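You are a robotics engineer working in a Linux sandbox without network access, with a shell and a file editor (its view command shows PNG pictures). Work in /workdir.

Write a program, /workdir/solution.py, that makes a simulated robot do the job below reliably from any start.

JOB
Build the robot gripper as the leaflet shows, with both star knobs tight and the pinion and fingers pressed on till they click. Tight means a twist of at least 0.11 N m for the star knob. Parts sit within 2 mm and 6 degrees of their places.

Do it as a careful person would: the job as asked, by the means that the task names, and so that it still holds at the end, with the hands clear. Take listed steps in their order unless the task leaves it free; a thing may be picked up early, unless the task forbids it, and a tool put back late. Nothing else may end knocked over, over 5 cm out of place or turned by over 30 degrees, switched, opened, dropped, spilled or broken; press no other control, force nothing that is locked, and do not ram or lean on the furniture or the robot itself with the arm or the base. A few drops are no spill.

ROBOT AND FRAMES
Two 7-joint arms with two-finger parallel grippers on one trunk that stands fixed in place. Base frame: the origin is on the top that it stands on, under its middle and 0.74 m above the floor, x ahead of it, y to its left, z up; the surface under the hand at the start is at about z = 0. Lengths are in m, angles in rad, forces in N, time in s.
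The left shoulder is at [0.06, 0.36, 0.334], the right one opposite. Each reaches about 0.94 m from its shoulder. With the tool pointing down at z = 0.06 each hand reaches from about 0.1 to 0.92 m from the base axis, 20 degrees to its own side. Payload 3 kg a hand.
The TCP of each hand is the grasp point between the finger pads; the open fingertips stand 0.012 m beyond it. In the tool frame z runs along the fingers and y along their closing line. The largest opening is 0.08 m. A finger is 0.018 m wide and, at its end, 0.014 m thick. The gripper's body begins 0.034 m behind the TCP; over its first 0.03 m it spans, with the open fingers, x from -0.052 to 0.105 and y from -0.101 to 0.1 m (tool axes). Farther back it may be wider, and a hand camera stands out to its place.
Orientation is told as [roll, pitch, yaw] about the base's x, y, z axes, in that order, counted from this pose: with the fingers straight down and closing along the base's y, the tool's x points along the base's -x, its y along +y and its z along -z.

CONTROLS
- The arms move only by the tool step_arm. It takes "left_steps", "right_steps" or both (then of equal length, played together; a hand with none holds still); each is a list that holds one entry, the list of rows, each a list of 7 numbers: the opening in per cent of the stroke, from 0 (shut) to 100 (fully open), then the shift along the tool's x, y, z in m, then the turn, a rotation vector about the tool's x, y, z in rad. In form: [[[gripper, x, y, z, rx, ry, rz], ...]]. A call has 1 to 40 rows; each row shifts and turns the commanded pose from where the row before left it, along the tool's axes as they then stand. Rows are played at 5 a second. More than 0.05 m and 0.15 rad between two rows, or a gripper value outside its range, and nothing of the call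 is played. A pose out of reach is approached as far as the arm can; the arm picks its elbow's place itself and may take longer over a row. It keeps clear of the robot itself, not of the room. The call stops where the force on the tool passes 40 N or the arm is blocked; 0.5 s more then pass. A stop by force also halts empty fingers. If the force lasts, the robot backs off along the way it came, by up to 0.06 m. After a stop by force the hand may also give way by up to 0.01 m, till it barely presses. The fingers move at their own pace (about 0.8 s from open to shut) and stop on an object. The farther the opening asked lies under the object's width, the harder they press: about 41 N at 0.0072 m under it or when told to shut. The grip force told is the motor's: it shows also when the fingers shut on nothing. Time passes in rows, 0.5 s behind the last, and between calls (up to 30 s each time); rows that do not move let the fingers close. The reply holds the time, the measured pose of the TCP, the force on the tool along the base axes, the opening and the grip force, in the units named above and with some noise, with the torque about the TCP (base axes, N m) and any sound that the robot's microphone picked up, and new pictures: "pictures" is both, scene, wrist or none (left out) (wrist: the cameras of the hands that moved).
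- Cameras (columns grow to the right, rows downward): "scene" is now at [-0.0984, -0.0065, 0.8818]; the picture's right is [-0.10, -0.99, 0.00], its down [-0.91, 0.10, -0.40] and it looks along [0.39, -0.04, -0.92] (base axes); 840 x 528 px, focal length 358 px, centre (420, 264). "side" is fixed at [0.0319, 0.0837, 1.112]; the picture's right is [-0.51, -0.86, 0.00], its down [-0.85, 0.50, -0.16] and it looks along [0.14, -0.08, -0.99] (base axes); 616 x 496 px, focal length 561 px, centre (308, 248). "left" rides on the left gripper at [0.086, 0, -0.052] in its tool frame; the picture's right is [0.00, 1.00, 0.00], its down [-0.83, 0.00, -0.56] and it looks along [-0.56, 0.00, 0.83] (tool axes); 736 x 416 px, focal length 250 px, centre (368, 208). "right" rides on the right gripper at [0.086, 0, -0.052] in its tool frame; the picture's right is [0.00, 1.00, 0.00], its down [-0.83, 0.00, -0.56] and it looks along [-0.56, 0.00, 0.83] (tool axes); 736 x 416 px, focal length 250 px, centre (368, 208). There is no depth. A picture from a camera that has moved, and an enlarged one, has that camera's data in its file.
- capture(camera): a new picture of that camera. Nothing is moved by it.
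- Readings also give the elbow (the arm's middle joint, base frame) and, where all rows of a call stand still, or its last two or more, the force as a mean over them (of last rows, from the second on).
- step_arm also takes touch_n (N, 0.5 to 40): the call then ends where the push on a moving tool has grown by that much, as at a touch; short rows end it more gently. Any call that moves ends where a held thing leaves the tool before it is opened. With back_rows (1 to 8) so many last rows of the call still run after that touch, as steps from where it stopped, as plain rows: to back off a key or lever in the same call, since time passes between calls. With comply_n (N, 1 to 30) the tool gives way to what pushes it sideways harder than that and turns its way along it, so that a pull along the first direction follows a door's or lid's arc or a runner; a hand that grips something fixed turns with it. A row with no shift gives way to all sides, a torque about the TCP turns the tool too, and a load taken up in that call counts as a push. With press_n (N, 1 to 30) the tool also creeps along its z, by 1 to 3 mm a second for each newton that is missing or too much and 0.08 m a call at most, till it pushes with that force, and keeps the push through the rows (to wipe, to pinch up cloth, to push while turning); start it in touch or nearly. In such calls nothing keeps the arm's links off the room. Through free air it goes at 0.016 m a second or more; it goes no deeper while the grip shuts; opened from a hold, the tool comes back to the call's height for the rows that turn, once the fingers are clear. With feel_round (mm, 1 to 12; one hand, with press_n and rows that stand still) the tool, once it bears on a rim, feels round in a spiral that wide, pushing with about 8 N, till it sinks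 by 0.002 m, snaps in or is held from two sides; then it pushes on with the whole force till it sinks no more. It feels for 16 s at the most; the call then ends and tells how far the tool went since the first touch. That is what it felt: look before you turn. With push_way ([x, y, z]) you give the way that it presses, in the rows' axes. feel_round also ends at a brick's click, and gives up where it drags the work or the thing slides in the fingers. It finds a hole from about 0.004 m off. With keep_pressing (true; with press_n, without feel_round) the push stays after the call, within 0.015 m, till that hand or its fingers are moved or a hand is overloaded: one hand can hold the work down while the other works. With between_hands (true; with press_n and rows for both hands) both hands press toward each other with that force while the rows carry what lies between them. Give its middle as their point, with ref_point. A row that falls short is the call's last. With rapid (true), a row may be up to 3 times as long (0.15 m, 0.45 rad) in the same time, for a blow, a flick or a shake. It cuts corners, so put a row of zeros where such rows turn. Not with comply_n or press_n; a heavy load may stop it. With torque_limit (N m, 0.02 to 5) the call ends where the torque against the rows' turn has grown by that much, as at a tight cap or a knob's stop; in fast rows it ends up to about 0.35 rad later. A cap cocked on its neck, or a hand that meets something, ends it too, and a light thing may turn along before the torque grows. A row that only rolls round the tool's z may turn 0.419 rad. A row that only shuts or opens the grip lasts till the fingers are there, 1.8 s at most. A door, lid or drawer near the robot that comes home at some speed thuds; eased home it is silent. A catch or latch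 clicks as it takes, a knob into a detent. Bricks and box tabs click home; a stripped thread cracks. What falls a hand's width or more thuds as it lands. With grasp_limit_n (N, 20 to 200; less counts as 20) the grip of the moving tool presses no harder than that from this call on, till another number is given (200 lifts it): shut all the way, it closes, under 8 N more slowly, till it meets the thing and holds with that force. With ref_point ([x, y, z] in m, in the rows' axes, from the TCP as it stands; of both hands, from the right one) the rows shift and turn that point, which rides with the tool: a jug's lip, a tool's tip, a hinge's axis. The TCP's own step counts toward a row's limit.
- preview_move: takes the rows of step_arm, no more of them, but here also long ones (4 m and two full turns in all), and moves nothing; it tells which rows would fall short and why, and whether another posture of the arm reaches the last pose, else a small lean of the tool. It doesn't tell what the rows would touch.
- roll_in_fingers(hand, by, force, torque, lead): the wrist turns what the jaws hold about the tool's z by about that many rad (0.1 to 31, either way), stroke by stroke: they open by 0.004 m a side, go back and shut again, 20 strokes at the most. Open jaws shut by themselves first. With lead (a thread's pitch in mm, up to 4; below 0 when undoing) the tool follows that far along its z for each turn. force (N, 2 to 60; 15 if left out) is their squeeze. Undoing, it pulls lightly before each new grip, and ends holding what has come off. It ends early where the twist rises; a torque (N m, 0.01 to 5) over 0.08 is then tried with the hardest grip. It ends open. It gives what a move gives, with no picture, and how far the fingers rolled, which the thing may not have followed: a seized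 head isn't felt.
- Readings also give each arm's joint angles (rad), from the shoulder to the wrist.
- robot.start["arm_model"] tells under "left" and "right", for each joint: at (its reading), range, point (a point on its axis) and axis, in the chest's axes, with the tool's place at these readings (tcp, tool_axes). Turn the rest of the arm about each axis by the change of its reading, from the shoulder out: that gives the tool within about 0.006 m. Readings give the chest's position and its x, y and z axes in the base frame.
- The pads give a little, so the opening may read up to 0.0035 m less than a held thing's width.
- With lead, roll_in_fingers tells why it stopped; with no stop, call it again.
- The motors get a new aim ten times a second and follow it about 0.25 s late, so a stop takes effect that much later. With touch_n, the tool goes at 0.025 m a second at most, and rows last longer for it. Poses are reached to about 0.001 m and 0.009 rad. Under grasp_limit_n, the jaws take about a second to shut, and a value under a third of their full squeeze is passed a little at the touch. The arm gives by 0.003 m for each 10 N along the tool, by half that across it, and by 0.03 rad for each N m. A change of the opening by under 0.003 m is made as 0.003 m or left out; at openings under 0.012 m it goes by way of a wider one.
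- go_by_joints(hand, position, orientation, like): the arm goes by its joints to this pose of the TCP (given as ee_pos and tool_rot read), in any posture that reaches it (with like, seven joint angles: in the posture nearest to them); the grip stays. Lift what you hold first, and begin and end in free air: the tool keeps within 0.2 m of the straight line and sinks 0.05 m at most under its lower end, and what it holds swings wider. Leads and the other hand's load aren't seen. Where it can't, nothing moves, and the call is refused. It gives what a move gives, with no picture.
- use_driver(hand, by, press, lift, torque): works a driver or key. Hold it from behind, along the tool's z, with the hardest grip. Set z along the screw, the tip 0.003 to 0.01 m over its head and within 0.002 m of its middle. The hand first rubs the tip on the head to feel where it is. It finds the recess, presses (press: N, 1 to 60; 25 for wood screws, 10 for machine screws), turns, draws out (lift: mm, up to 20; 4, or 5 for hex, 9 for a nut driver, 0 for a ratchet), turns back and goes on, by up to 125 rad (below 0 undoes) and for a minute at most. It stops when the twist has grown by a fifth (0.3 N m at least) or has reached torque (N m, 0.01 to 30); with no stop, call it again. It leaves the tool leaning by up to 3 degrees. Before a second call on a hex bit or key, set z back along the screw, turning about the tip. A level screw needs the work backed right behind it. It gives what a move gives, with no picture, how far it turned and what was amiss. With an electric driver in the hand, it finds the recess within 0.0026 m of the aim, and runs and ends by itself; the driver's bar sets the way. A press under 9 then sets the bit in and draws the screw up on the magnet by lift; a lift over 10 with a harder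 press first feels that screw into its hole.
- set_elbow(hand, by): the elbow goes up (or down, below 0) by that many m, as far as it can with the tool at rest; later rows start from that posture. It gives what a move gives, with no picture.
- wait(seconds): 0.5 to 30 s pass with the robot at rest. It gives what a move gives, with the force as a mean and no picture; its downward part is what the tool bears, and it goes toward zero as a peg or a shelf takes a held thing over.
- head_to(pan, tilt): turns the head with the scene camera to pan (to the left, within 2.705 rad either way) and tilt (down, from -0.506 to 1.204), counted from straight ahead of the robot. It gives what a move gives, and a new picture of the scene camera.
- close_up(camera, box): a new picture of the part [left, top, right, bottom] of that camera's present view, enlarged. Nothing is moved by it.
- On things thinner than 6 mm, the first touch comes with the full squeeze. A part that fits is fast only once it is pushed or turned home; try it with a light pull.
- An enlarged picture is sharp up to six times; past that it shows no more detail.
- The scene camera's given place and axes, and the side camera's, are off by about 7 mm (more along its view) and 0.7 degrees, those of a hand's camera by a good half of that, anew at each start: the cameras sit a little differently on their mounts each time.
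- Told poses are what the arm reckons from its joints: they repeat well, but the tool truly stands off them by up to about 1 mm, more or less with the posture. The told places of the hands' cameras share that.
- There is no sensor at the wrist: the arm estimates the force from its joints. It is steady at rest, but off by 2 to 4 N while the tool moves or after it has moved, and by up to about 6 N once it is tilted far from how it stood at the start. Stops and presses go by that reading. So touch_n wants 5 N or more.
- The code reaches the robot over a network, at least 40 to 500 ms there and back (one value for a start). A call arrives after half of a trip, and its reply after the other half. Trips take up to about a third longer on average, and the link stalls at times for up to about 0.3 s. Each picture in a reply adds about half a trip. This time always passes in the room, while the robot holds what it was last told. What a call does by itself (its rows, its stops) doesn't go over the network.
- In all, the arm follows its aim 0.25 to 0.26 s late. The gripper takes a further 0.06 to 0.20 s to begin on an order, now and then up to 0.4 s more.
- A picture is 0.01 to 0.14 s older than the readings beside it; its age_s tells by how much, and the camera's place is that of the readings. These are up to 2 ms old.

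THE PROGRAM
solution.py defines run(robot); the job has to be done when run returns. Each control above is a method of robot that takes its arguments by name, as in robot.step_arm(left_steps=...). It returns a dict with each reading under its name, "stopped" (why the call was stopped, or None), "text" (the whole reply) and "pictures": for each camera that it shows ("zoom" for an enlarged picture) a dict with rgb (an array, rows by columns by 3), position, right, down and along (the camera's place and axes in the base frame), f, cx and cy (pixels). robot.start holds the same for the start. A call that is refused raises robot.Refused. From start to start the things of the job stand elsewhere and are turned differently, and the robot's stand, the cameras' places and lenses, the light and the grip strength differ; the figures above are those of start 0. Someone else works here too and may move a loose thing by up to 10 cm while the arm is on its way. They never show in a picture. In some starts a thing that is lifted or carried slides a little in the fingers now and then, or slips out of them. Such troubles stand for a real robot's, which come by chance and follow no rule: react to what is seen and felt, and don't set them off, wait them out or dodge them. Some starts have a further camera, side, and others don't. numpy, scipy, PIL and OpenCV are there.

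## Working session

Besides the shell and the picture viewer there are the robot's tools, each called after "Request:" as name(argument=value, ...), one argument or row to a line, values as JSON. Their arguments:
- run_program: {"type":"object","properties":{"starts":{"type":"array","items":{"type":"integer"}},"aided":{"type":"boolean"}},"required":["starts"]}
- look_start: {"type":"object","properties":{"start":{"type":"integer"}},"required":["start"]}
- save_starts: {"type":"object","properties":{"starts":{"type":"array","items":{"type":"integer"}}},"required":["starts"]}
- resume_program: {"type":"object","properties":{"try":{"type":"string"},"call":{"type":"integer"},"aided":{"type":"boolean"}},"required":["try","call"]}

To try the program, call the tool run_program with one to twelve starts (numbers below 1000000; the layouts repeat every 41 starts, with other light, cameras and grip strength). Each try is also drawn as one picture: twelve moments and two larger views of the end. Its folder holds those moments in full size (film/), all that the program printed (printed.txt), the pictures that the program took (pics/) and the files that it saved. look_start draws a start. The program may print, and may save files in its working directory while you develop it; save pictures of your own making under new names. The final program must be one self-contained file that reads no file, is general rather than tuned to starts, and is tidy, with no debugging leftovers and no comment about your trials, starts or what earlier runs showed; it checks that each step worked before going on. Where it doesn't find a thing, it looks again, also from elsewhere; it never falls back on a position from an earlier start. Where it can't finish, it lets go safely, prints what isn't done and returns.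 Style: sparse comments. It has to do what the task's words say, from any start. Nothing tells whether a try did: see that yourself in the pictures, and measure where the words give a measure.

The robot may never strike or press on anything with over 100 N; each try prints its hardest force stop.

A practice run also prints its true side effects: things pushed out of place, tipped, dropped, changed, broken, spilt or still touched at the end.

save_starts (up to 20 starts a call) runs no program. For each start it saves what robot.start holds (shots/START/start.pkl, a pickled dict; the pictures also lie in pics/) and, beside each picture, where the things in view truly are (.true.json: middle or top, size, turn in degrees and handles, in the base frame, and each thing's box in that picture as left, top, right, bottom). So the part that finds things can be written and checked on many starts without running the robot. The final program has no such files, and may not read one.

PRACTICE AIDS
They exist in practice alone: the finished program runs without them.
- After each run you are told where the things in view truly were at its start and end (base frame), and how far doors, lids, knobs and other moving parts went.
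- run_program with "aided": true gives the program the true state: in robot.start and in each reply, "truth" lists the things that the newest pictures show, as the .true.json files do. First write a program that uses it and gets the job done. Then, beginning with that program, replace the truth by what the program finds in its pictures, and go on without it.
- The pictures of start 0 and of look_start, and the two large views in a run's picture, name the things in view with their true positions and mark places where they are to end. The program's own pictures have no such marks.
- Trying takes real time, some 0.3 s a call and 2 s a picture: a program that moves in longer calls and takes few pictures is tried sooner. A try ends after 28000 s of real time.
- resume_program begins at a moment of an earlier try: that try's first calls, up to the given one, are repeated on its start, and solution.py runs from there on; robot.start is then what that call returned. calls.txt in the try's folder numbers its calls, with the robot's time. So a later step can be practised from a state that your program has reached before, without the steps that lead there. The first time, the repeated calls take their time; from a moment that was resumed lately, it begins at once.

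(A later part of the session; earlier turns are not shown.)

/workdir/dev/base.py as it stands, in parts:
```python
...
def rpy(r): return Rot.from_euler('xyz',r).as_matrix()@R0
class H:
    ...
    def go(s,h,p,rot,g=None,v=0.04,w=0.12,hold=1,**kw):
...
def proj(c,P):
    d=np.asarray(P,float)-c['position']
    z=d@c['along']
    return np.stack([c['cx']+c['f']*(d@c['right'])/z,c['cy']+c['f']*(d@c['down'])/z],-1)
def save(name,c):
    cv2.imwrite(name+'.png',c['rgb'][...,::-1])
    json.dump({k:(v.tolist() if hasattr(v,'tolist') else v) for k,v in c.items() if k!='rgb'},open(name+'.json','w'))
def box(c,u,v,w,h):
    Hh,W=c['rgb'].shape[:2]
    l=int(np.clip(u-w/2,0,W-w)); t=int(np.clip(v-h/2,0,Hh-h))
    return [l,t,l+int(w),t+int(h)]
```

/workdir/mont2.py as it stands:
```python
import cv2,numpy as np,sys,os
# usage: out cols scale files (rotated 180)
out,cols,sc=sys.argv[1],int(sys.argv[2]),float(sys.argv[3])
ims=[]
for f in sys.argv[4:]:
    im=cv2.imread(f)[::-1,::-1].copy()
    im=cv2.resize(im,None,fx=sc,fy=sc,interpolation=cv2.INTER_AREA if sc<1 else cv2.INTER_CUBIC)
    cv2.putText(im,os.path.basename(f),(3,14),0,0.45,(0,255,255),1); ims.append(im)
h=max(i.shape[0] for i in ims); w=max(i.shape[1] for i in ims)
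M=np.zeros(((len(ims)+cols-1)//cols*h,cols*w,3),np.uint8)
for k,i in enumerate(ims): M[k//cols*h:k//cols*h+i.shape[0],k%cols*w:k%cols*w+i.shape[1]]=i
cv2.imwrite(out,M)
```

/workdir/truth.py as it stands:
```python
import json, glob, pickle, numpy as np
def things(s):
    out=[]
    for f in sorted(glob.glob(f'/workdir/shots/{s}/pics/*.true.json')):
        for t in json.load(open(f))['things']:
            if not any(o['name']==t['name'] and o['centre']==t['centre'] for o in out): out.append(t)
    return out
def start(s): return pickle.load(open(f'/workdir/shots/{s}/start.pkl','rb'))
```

View /workdir/v/a.png

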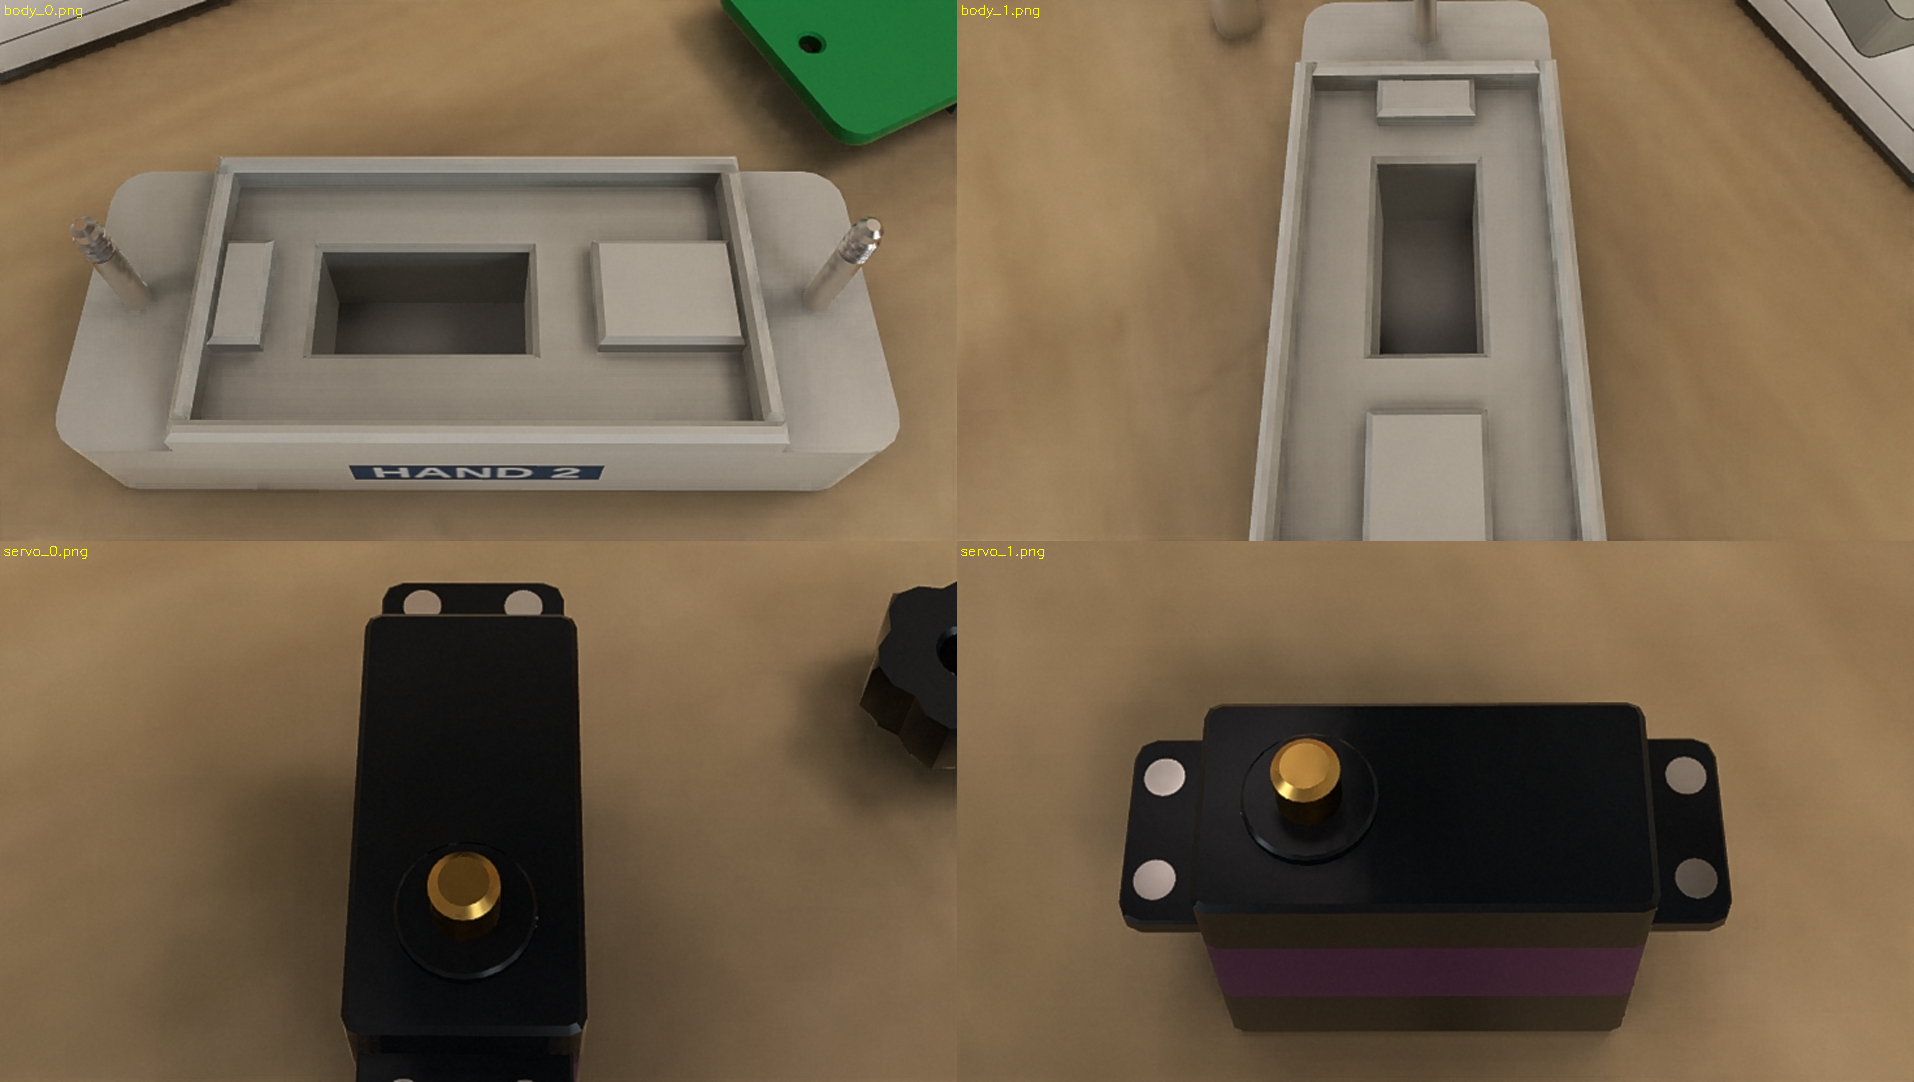

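View /workdir/v/b.png

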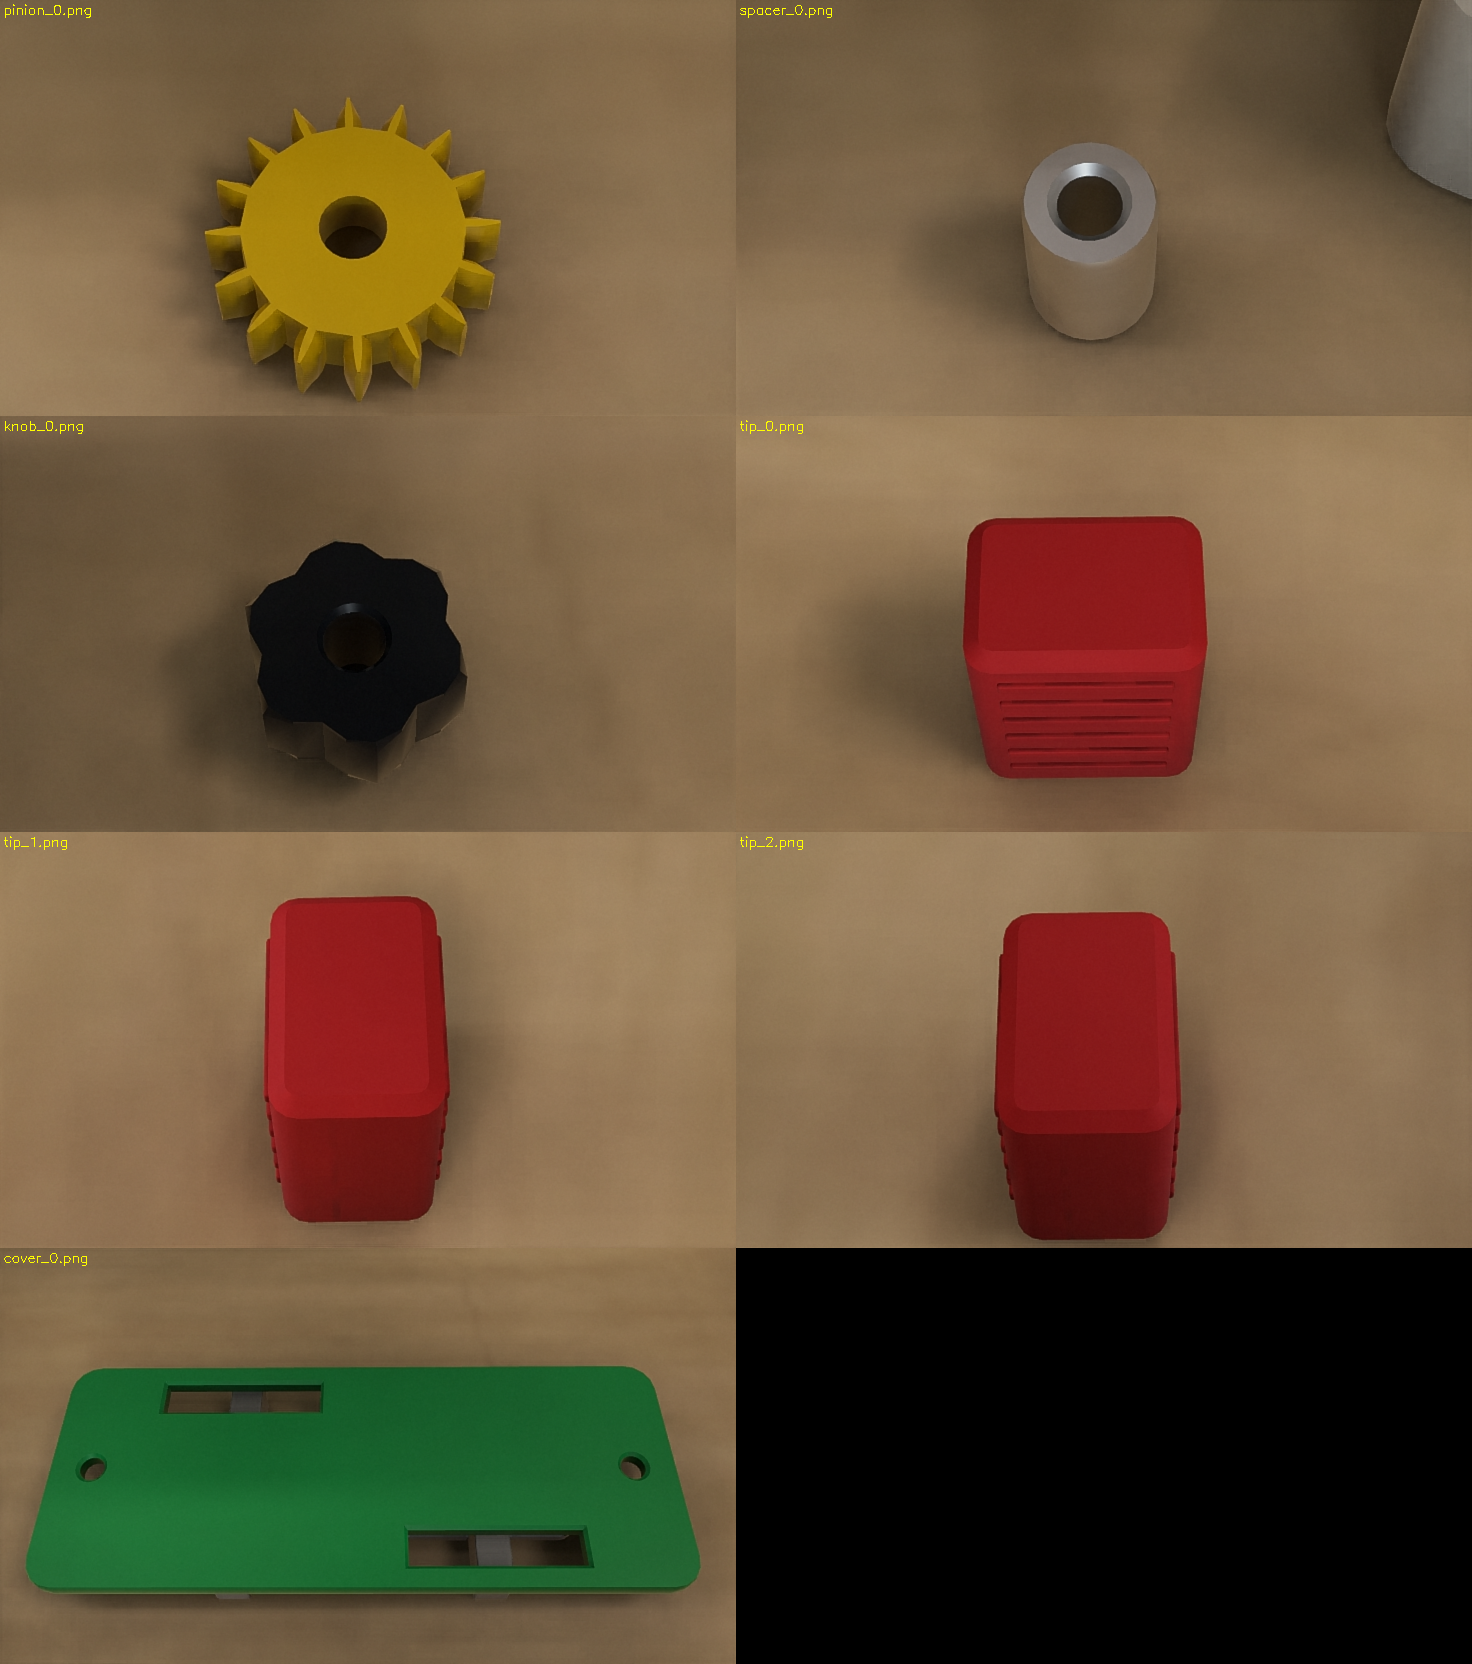

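```bash
cd /workdir; python3 -c "
from truth import *
for s in [9,5,8,3]:
    for t in things(s):
        if t['name'] in('gripper finger','toothed rack'): print(s,t)
"
cat dev/base.py > solution.py; cat >> solution.py <<'E'
def run(robot):
    h=H(robot)
    T=robot.start['truth']
    h.go('left',[0.40,0.5,0.35],[0,0,0])
    h.go('right',[0.35,-0.1,0.28],[0,0,0])
    def shoot(name,P,yaw,pitch,d,size):
        R=rpy([0,pitch,0]); R=Rot.from_euler('z',yaw).as_matrix()@R
        cam=np.array([0.086,0,-0.052]); dirn=np.array([-0.42,0,0.907])
        p=np.array(P)-R@(cam+d*dirn)
        r=h.go('right',p,R,pictures='wrist',hold=2)
        c=r['pictures']['right']
        u,v=proj(c,P)
        w=min(736,max(123,size*250/d)); 
        q=robot.close_up(camera='right',box=box(c,u,v,w,w*416/736))
        save(name,q['pictures']['zoom'])
    f=[t for t in T if t['name']=='gripper finger']
    rk=[t for t in T if t['name']=='toothed rack']
    t=min(f,key=lambda t:abs(t['centre'][1]+0.1))
    print(t)
    for k,y in enumerate([-1.8,-1.1,-0.4,0.3,1.0,1.7,2.4]):
        shoot(f'finger_{k}',t['centre'],y,0,0.15,0.13)
    t=min(rk,key=lambda t:abs(t['centre'][1]+0.1))
    print(t)
    y0=np.radians(t['yaw'])%(np.pi/2)
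    for k,y in enumerate([y0+np.pi/2,y0,y0-np.pi/2,y0-np.pi]):
        shoot(f'rack_{k}',t['centre'],y,0,0.16,0.13)
E
```

```text
9 {'name': 'toothed rack', 'centre': [0.355, 0.159, 0.018], 'size': [0.072, 0.013, 0.036], 'yaw': -17.0, 'tilt': 0, 'foot_top_z': [0.0, 0.036], 'box': [286, 0, 310, 63]}
9 {'name': 'toothed rack', 'centre': [0.357, 0.028, 0.018], 'size': [0.072, 0.013, 0.036], 'yaw': 163.0, 'tilt': 0, 'foot_top_z': [0.0, 0.036], 'box': [174, 0, 203, 66]}
9 {'name': 'gripper finger', 'centre': [0.35, -0.086, 0.007], 'size': [0.017, 0.034, 0.056], 'yaw': -66.0, 'tilt': 97, 'foot_top_z': [-0.005, 0.019], 'box': [70, 0, 130, 35]}
9 {'name': 'gripper finger', 'centre': [0.226, -0.246, 0.007], 'size': [0.017, 0.034, 0.056], 'yaw': 24.0, 'tilt': 97, 'foot_top_z': [-0.005, 0.019]}
5 {'name': 'toothed rack', 'centre': [0.095, 0.195, 0.018], 'size': [0.072, 0.013, 0.036], 'yaw': 14.0, 'tilt': 0, 'foot_top_z': [0.0, 0.036]}
5 {'name': 'toothed rack', 'centre': [0.222, 0.128, 0.018], 'size': [0.072, 0.013, 0.036], 'yaw': 91.0, 'tilt': 0, 'foot_top_z': [0.0, 0.036]}
5 {'name': 'gripper finger', 'centre': [0.302, 0.2, 0.007], 'size': [0.017, 0.034, 0.056], 'yaw': -157.0, 'tilt': 97, 'foot_top_z': [-0.005, 0.019]}
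5 {'name': 'gripper finger', 'centre': [0.194, -0.01, 0.007], 'size': [0.017, 0.034, 0.056], 'yaw': 118.0, 'tilt': 97, 'foot_top_z': [-0.005, 0.019]}
8 {'name': 'toothed rack', 'centre': [0.196, 0.267, 0.018], 'size': [0.072, 0.013, 0.036], 'yaw': -72.0, 'tilt': 0, 'foot_top_z': [0.0, 0.036]}
8 {'name': 'toothed rack', 'centre': [0.372, 0.118, 0.018], 'size': [0.072, 0.013, 0.036], 'yaw': 177.0, 'tilt': 0, 'foot_top_z': [0.0, 0.036]}
8 {'name': 'gripper finger', 'centre': [0.348, -0.22, 0.007], 'size': [0.017, 0.034, 0.056], 'yaw': -82.0, 'tilt': 97, 'foot_top_z': [-0.005, 0.019]}
8 {'name': 'gripper finger', 'centre': [0.112, -0.2, 0.007], 'size': [0.017, 0.034, 0.056], 'yaw': -114.0, 'tilt': 97, 'foot_top_z': [-0.005, 0.019]}
3 {'name': 'toothed rack', 'centre': [0.127, -0.047, 0.018], 'size': [0.072, 0.013, 0.036], 'yaw': 14.0, 'tilt': 0, 'foot_top_z': [0.0, 0.036]}
3 {'name': 'toothed rack', 'centre': [0.218, 0.163, 0.018], 'size': [0.072, 0.013, 0.036], 'yaw': 95.0, 'tilt': 0, 'foot_top_z': [0.0, 0.036]}
3 {'name': 'gripper finger', 'centre': [0.202, -0.165, 0.007], 'size': [0.017, 0.034, 0.056], 'yaw': 44.0, 'tilt': 97, 'foot_top_z': [-0.005, 0.019]}
3 {'name': 'gripper finger', 'centre': [0.267, -0.212, 0.007], 'size': [0.017, 0.034, 0.056], 'yaw': 93.0, 'tilt': 97, 'foot_top_z': [-0.005, 0.019]}
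```

Request:
run_program(
  starts=[9],
  aided=true,
)

```text
start 9: the program ran to its end; ended at 45 s after 24 calls; force stops 0; side effects: none; picture: runs/008_start9/film.png
truly, at the start (base frame, m): gripper body middle [0.243, 0.012, 0.03], turned -79.0 degrees; servo middle [0.229, -0.132, 0.021], turned -112.0 degrees; slotted cover middle [0.375, -0.235, 0.015], turned -90.0 degrees; toothed rack middle [0.355, 0.159, 0.018], turned -17.0 degrees; spacer middle [0.373, -0.138, 0.009], turned 131.0 degrees; finger tip middle [0.431, 0.013, 0.014], turned -82.0 degrees; toothed rack middle [0.357, 0.028, 0.018], turned 163.0 degrees; spacer middle [0.167, -0.04, 0.009], turned 55.0 degrees; finger tip middle [0.127, -0.135, 0.014], turned -105.0 degrees; pinion middle [0.11, 0.116, 0.004], turned -64.0 degrees; star knob middle [0.272, 0.214, 0.007], turned -11.0 degrees; gripper finger middle [0.35, -0.086, 0.007], turned -66.0 degrees; star knob middle [0.285, -0.096, 0.007], turned -100.0 degrees; gripper finger middle [0.226, -0.246, 0.007], turned 24.0 degrees; leaflet middle [0.577, -0.082, 0.133], turned -89.0 degrees; thumb nut middle [0.25, 0.46, 0.007], turned -90.0 degrees
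truly, at the end (base frame, m): gripper body middle [0.243, 0.012, 0.03], turned -79.0 degrees; servo middle [0.229, -0.132, 0.021], turned -112.0 degrees; slotted cover middle [0.375, -0.235, 0.015], turned -90.0 degrees; toothed rack middle [0.355, 0.159, 0.018], turned -17.0 degrees; spacer middle [0.373, -0.138, 0.009], turned 131.0 degrees; finger tip middle [0.431, 0.013, 0.014], turned -82.0 degrees; toothed rack middle [0.357, 0.028, 0.018], turned 163.0 degrees; spacer middle [0.167, -0.04, 0.009], turned 55.0 degrees; finger tip middle [0.127, -0.135, 0.014], turned -105.0 degrees; pinion middle [0.11, 0.116, 0.004], turned -64.0 degrees; star knob middle [0.272, 0.214, 0.007], turned -11.0 degrees; gripper finger middle [0.35, -0.086, 0.007], turned -66.0 degrees; star knob middle [0.285, -0.096, 0.007], turned -100.0 degrees; gripper finger middle [0.226, -0.246, 0.007], turned 24.0 degrees; leaflet middle [0.577, -0.082, 0.133], turned -89.0 degrees; gearbox cover middle [0.35, 0.575, 0.012], turned -85.0 degrees
left t 2.3 at [0.4    0.5    0.3501] err mm [0.  0.  0.1] mrad [0. 0. 0.] F [-0.4, -2.8, 0.1] w 0.08 0.1 None
right t 4.3 at [ 0.35   -0.1004  0.28  ] err mm [ 0.  -0.4  0. ] mrad [ 0. -2.  0.] F [1.8, -0.9, 0.5] w 0.08 0.1 None
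{'name': 'gripper finger', 'centre': [0.35, -0.086, 0.007], 'size': [0.017, 0.034, 0.056], 'yaw': -66.0, 'tilt': 97, 'foot_top_z': [-0.005, 0.019]}
right t 9.2 at [ 0.3443 -0.1078  0.0913] err mm [-0.5  0.6  0.2] mrad [-0.3  7.3 -7. ] F [0.8, 0.3, 1.1] w 0.08 0.0 None
right t 12.3 at [ 0.3603 -0.1061  0.0916] err mm [-0.1  0.4  0.5] mrad [-0.8 -7.2  4. ] F [0.7, -0.4, -0.4] w 0.08 0.1 None
right t 15.4 at [ 0.3712 -0.0957  0.0911] err mm [ 0.  -0.7  0. ] mrad [5.6 3.1 4. ] F [1.2, -1.3, 0.8] w 0.08 0.0 None
right t 18.5 at [ 0.3722 -0.0792  0.0905] err mm [ 0.2  0.  -0.6] mrad [-5.3  3.6 -2. ] F [0.8, -0.5, 0.6] w 0.08 0.1 None
right t 21.5 at [ 0.3625 -0.0662  0.0913] err mm [0.1 0.4 0.2] mrad [ 1.5 -6.9  2. ] F [0.9, -0.1, 0.6] w 0.08 0.0 None
right t 24.5 at [ 0.3473 -0.0637  0.0913] err mm [ 0.3 -0.5  0.2] mrad [ 1.7  2.2 -5. ] F [1.8, -0.6, 0.2] w 0.08 0.0 None
right t 27.6 at [ 0.3331 -0.0701  0.0912] err mm [0.1 0.4 0.1] mrad [-0.1  2.8  1. ] F [1.6, 0.4, 0.1] w 0.08 0.1 None
{'name': 'toothed rack', 'centre': [0.357, 0.028, 0.018], 'size': [0.072, 0.013, 0.036], 'yaw': 163.0, 'tilt': 0, 'foot_top_z': [0.0, 0.036]}
right t 30.2 at [0.3388 0.0337 0.111 ] err mm [-0.2  0.2 -0.1] mrad [-3.1 -3.2  3.1] F [1.2, 0.5, 0.2] w 0.08 0.0 None
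right t 34.8 at [0.3624 0.0457 0.1108] err mm [-0.1 -0.3 -0.3] mrad [ 1.5  4.8 -2.1] F [1.8, -1.1, 0.2] w 0.08 0.1 None
right t 39.4 at [0.3746 0.0226 0.1109] err mm [-0.4  0.1 -0.2] mrad [-3.4 -4.2 -0.3] F [1.0, -0.9, 1.0] w 0.08 0.0 None
right t 44.0 at [0.3517 0.0097 0.1113] err mm [ 0.2 -0.3  0.2] mrad [ 0.   0.  -1.5] F [1.5, -0.2, -0.2] w 0.08 0.0 None
```

```bash
cd /workdir/runs/008_start9; python3 ../../mont2.py ../../v/a.png 2 1 finger_?.png;  python3 ../../mont2.py ../../v/b.png 2 1.3 rack_?.png
```

```text
(no output)
```

View /workdir/v/a.png

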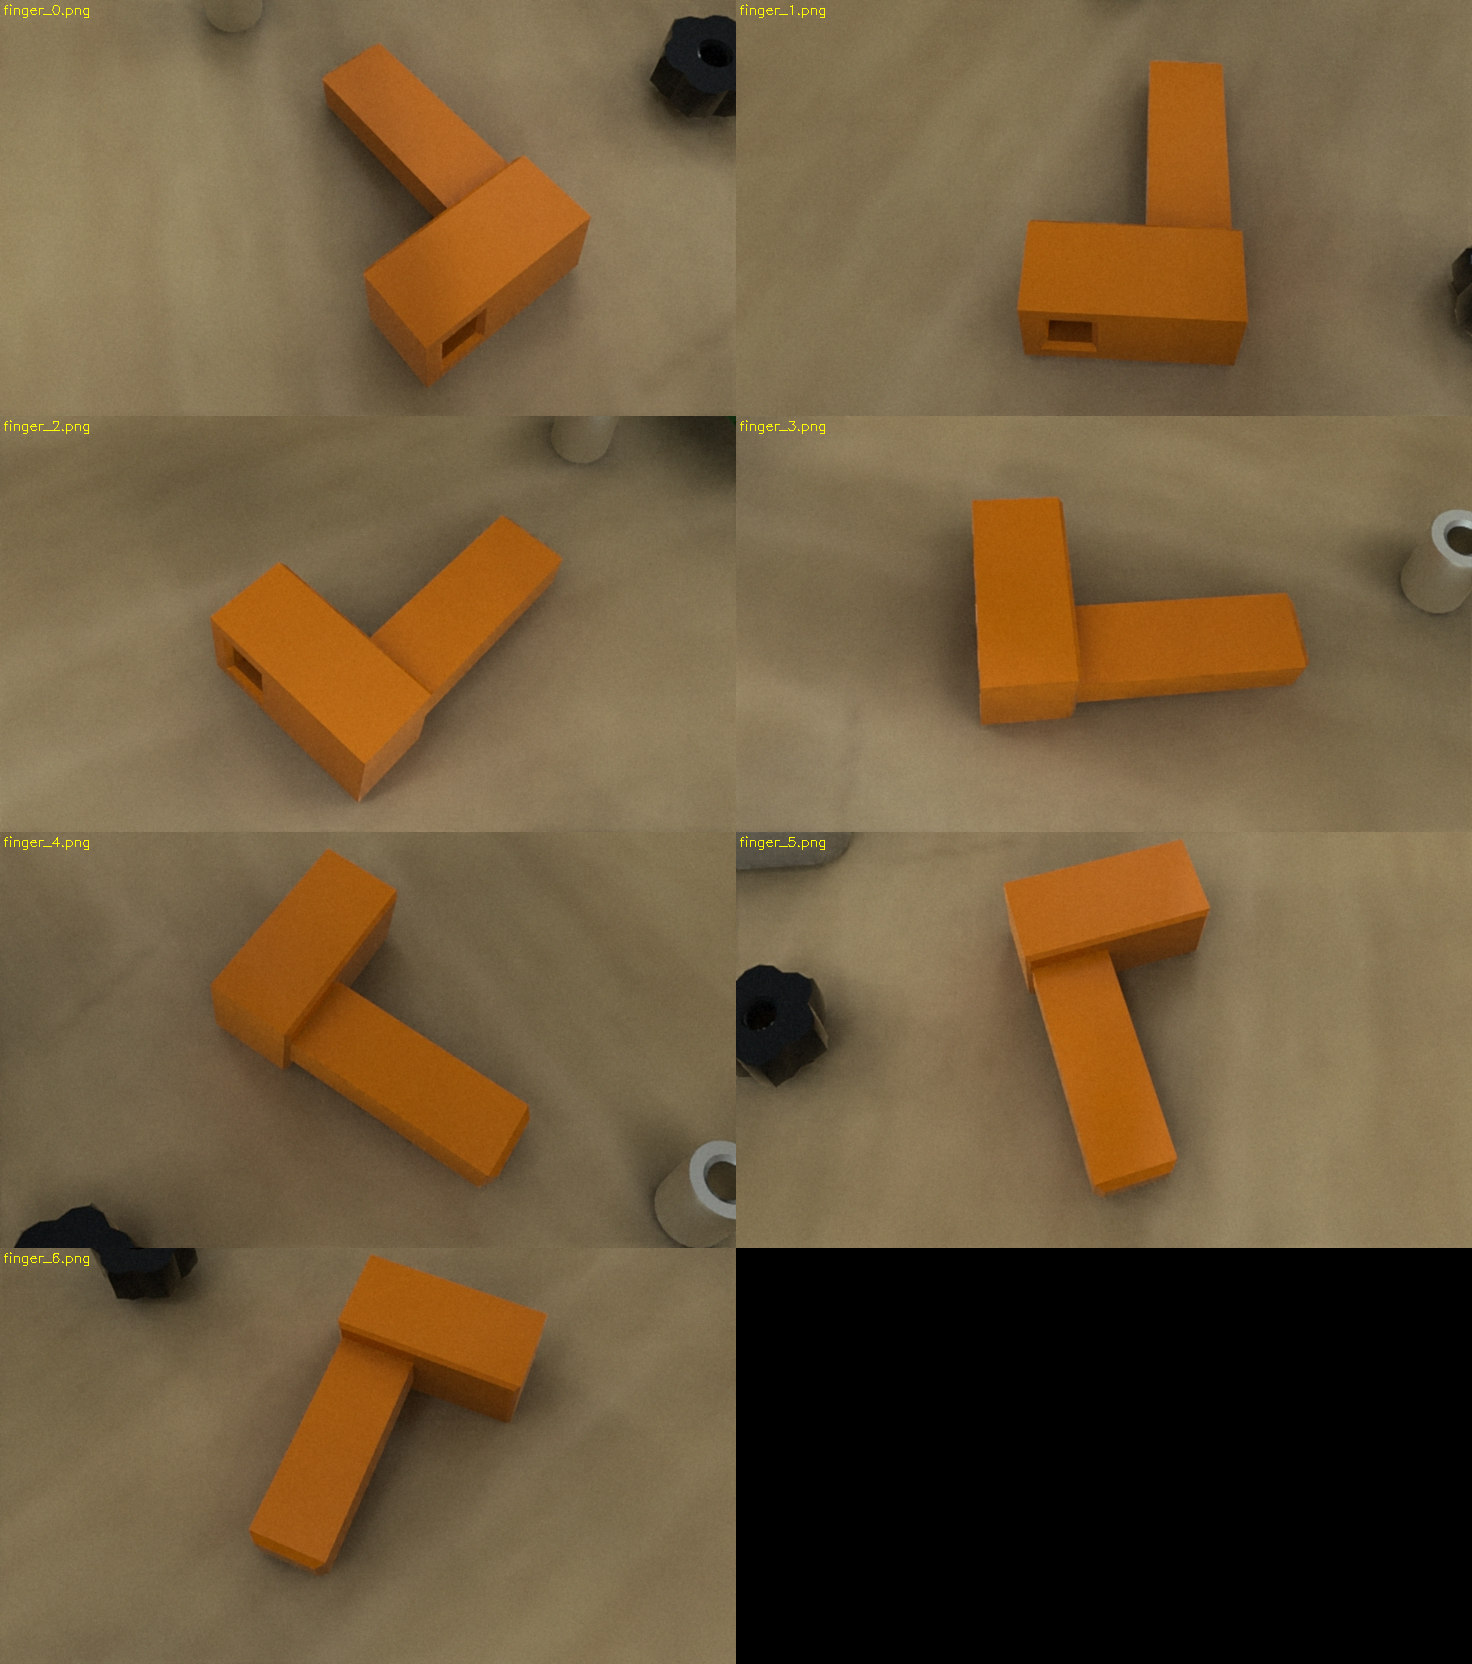

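View /workdir/v/b.png

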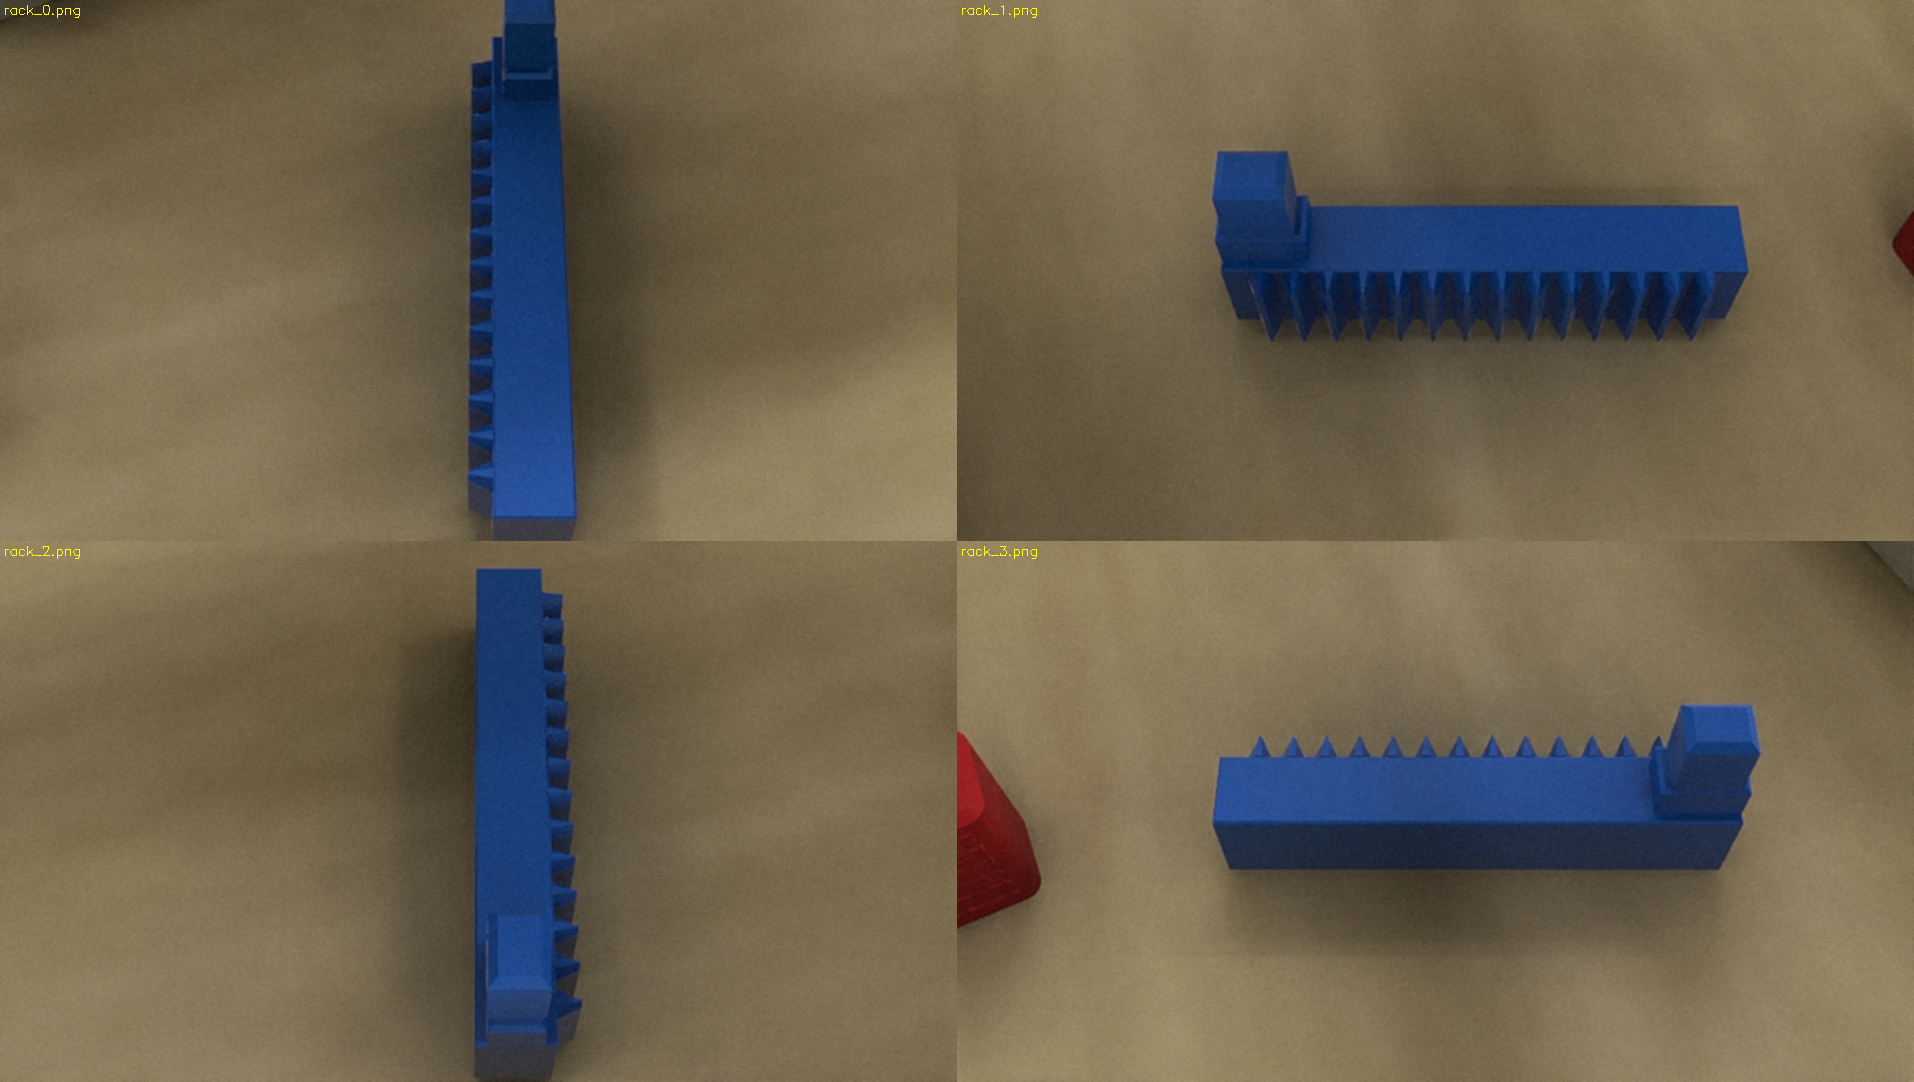

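```bash
cd /workdir; python3 -c "
from truth import *
import cv2
S=800
im=np.full((900,1500,3),255,np.uint8)
P=lambda x,y:(int(750-y*S),int(700-x*S))
col={'gripper body':(128,128,128),'servo':(128,0,128),'slotted cover':(0,160,0),'toothed rack':(255,0,0),'spacer':(200,200,0),'finger tip':(0,0,255),'pinion':(0,210,230),'star knob':(0,0,0),'gripper finger':(0,128,255)}
for y in(.36,-.36):
    for r in (.1,.2,.27,.75): cv2.circle(im,P(.06,y),int(r*S),(200,200,200),1)
for x in np.arange(-.1,.8,.1): cv2.line(im,P(x,1),P(x,-1),(235,235,235)); cv2.putText(im,'%.1f'%x,P(x,.9),0,.4,0)
for y in np.arange(-.9,.9,.1): cv2.line(im,P(-.2,y),P(.8,y),(235,235,235)); cv2.putText(im,'%.1f'%y,P(-.15,y),0,.4,0)
mind=[]
for s in range(41):
    T=[t for t in things(s) if t['name'] in col]
    for t in T:
        p=P(*t['centre'][:2]); cv2.circle(im,p,5,col[t['name']],-1)
        d=min(np.hypot(t['centre'][0]-.06,abs(t['centre'][1])-.36),9)
        if d<.2 or t['centre'][0]<.08 or abs(t['centre'][1])>.5: cv2.putText(im,str(s),(p[0]+5,p[1]),0,.4,0)
    ds=sorted((round(float(np.hypot(*(np.array(a['centre'])-b['centre'])[:2])),3),a['name'],b['name']) for i,a in enumerate(T) for b in T[:i])
    mind.append(ds[0])
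print(sorted(mind)[:12])
cv2.imwrite('v/a.png',im)
"
cat dev/base.py > solution.py; cat >> solution.py <<'E'
def run(robot):
    h=H(robot)
    h.go('right',[0.40,-0.18,0.30],[0,0,0])
    h.go('left',[0.40,0.3,0.35],[0,0,0])
    R=Rot.from_euler('z',-np.pi/2).as_matrix()@rpy([0,-0.9,0])
    r=h.go('left',[0.40,0.14,0.31],R,pictures='wrist')
    save('h0',r['pictures']['left'])
    c=r['pictures']['left']; u,v=proj(c,[0.37,-0.18,0.35]); save('hz0',robot.close_up(camera='left',box=box(c,u,v,300,170))['pictures']['zoom'])
    for k,y in enumerate([np.pi/2,np.pi*0.9,-np.pi/2]):
        if k==2: h.go('right',[0.40,-0.18,0.30],[0,0,0.5])
        h.go('right',[0.40,-0.18,0.30],[0,0,y])
        save(f'hz{k+1}',robot.close_up(camera='left',box=box(c,u,v,300,170))['pictures']['zoom'])
    h.go('right',[0.40,-0.18,0.30],[0,0,0])
    for d in [0,0,0.0003,0.0003,0.0003,-0.0003,-0.0003,-0.0003,0.001,-0.001]:
        r=robot.step_arm(right_steps=[[[100,d,0,0,0,0,0],[100,0,0,0,0,0,0]]])
        print(d,r['right_ee_pos'],r['right_tool_rot'],r['right_contact_force'],r['time'])
    r=robot.preview_move(right_steps=[[[100,0.25,-0.2,0.28,0,0,0]]])
    print(r)
    r=robot.preview_move(right_steps=[[[100,0.0,0.0,0.1,0,0,0]]])
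    print(r)
    r=robot.go_by_joints(hand='right',position=[0.35,-0.3,0.25],orientation=[0,0,1.0])
    print(r['text'])
E
```

```text
[(0.037, 'finger tip', 'spacer'), (0.038, 'star knob', 'spacer'), (0.041, 'star knob', 'finger tip'), (0.041, 'star knob', 'star knob'), (0.042, 'spacer', 'servo'), (0.044, 'star knob', 'finger tip'), (0.045, 'star knob', 'spacer'), (0.046, 'spacer', 'servo'), (0.047, 'finger tip', 'finger tip'), (0.047, 'spacer', 'finger tip'), (0.048, 'spacer', 'finger tip'), (0.049, 'spacer', 'toothed rack')]
```

View /workdir/v/a.png

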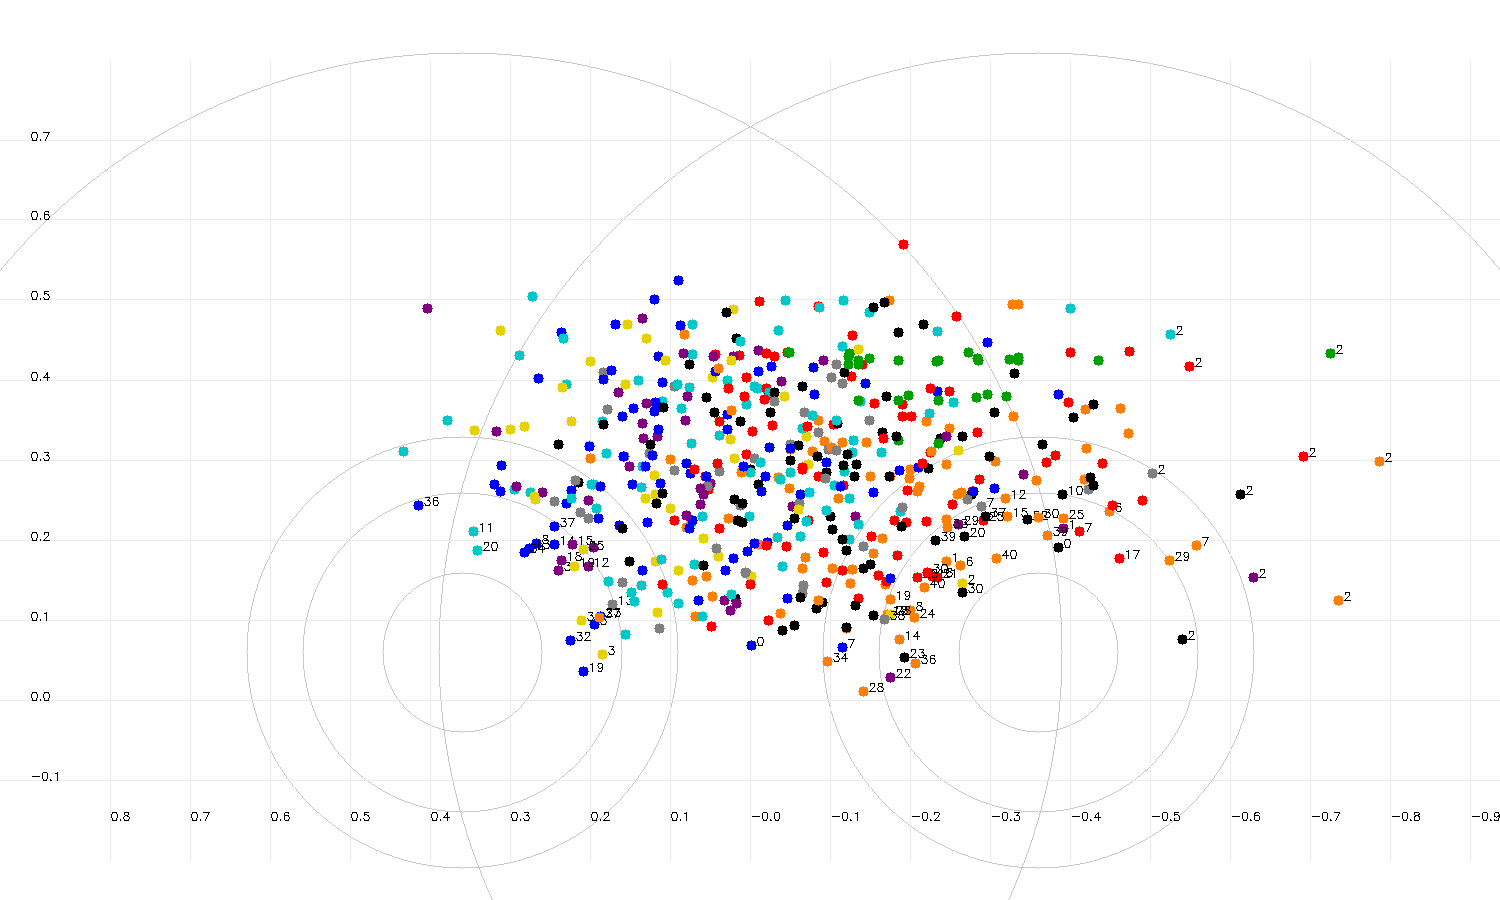

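Request:
run_program(
  starts=[0],
  aided=true,
)

```text
start 0: the program ran to its end; ended at 41 s after 25 calls; force stops 0; side effects: none; picture: runs/009_start0/film.png
truly, at the start (base frame, m): gripper body middle [0.396, -0.115, 0.03], turned -116.0 degrees; servo middle [0.271, 0.049, 0.021], turned 151.0 degrees; slotted cover middle [0.425, -0.285, 0.015], turned -90.0 degrees; toothed rack middle [0.246, 0.23, 0.018], turned -123.0 degrees; spacer middle [0.201, -0.124, 0.009], turned 68.0 degrees; finger tip middle [0.261, -0.278, 0.014], turned -22.0 degrees; toothed rack middle [0.068, -0.002, 0.018], turned -91.0 degrees; spacer middle [0.39, -0.009, 0.009], turned 119.0 degrees; finger tip middle [0.28, -0.085, 0.014], turned -166.0 degrees; pinion middle [0.403, 0.047, 0.004], turned 137.0 degrees; star knob middle [0.191, -0.385, 0.007], turned -120.0 degrees; gripper finger middle [0.276, -0.418, 0.007], turned -81.0 degrees; star knob middle [0.27, -0.011, 0.007], turned 101.0 degrees; gripper finger middle [0.363, -0.419, 0.007], turned -159.0 degrees; leaflet middle [0.612, -0.09, 0.133], turned -89.0 degrees; carton of orange filament middle [0.46, -0.576, 0.105], turned -85.0 degrees
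truly, at the end (base frame, m): gripper body middle [0.396, -0.115, 0.03], turned -116.0 degrees; servo middle [0.271, 0.049, 0.021], turned 151.0 degrees; slotted cover middle [0.425, -0.285, 0.015], turned -90.0 degrees; toothed rack middle [0.246, 0.23, 0.018], turned -123.0 degrees; spacer middle [0.201, -0.124, 0.009], turned 68.0 degrees; finger tip middle [0.261, -0.278, 0.014], turned -22.0 degrees; toothed rack middle [0.068, -0.002, 0.018], turned -91.0 degrees; spacer middle [0.39, -0.009, 0.009], turned 119.0 degrees; finger tip middle [0.28, -0.085, 0.014], turned -166.0 degrees; pinion middle [0.403, 0.047, 0.004], turned 137.0 degrees; star knob middle [0.191, -0.385, 0.007], turned -120.0 degrees; gripper finger middle [0.276, -0.418, 0.007], turned -81.0 degrees; star knob middle [0.27, -0.011, 0.007], turned 101.0 degrees; gripper finger middle [0.363, -0.419, 0.007], turned -159.0 degrees; carton of orange filament middle [0.46, -0.576, 0.105], turned -85.0 degrees; carton of grey filament middle [0.46, -0.57, 0.035], turned -92.0 degrees
 'foot_top_z': [0.0, 0.036]}, {'name': 'spacer', 'centre': [0.201, -0.124, 0.009], 'size': [0.012, 0.012, 0.018], 'yaw': 68.0, 'tilt': 0, 'foot_top_z': [0.0, 0.018]}, {'name': 'finger tip', 'centre': [0.261, -0.278, 0.014], 'size': [0.015, 0.021, 0.028], 'yaw': -22.0, 'tilt': 0, 'foot_top_z': [0.0, 0.028]}, {'name': 'toothed rack', 'centre': [0.068, -0.002, 0.018], 'size': [0.072, 0.013, 0.036], 'yaw': -91.0, 'tilt': 0, 'foot_top_z': [0.0, 0.036]}, {'name': 'spacer', 'centre': [0.39, -0.009, 0.009], 'size': [0.012, 0.012, 0.018], 'yaw': 119.0, 'tilt': 0, 'foot_top_z': [0.0, 0.018]}, {'name': 'finger tip', 'centre': [0.28, -0.085, 0.014], 'size': [0.015, 0.021, 0.028], 'yaw': -166.0, 'tilt': 0, 'foot_top_z': [0.0, 0.028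]}, {'name': 'pinion', 'centre': [0.403, 0.047, 0.004], 'size': [0.027, 0.027, 0.008], 'yaw': 137.0, 'tilt': 0, 'foot_top_z': [0.0, 0.008]}, {'name': 'star knob', 'centre': [0.191, -0.385, 0.007], 'size': [0.02, 0.02, 0.013], 'yaw': -120.0, 'tilt': 0, 'foot_top_z': [0.0, 0.013]}, {'name': 'gripper finger', 'centre': [0.276, -0.418, 0.007], 'size': [0.017, 0.034, 0.056], 'yaw': -81.0, 'tilt': 97, 'foot_top_z': [-0.005, 0.019]}, {'name': 'star knob', 'centre': [0.27, -0.011, 0.007], 'size': [0.02, 0.02, 0.013], 'yaw': 101.0, 'tilt': 0, 'foot_top_z': [0.0, 0.013]}, {'name': 'gripper finger', 'centre': [0.363, -0.419, 0.007], 'size': [0.017, 0.034, 0.056], 'yaw': -159.0, 'tilt': 97, 'foot_top_z': [-0.005, 0.019]}, {'name': 'leaflet', 'centre': [0.612, -0.09, 0.133], 'size': [0.42, 0.193, 0.265], 'yaw': -89.0, 'tilt': 0, 'foot_top_z': [0.0, 0.265]}, {'name': 'thumb nut', 'centre': [0.3, 0.41, 0.007], 'size': [0.02, 0.02, 0.013], 'yaw': -90.0, 'tilt': 0, 'foot_top_z': [0.0, 0.013]}], 'pictures': {}}
time: 41.4
left_ee_pos: [0.3998, 0.1399, 0.3094]
left_tool_rot: [-0.005, -0.902, -1.566]
left_contact_force: [0.3, 2.1, -2.7]
left_ft_torque: [-0.5, -0.25, 0.12]
left_grip_width: 0.08
left_grasp_force: 0.0
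left_joint angles: [1.22, -0.78, -0.894, 2.833, 0.496, 0.524, -1.583]
left_elbow: [0.0568, 0.5561, 0.595]
right_ee_pos: [0.3504, -0.2998, 0.2497]
right_tool_rot: [-0.002, 0.002, 1.0]
right_contact_force: [-1.9, -2.8, 1.0]
right_ft_torque: [0.24, -0.2, -0.06]
right_grip_width: 0.08
right_grasp_force: 0.0
right_joint angles: [1.145, -1.155, -0.976, 2.871, -0.902, 1.316, -0.084]
right_elbow: [0.0111, -0.634, 0.504]
chest position: [0.0, -0.0001, 0.334]
chest axes: [[1.0, 0.0001, 0.0], [-0.0001, 1.0, 0.0], [0.0, 0.0, 1.0]]
head pan, tilt: [-0.105, 1.162]
```

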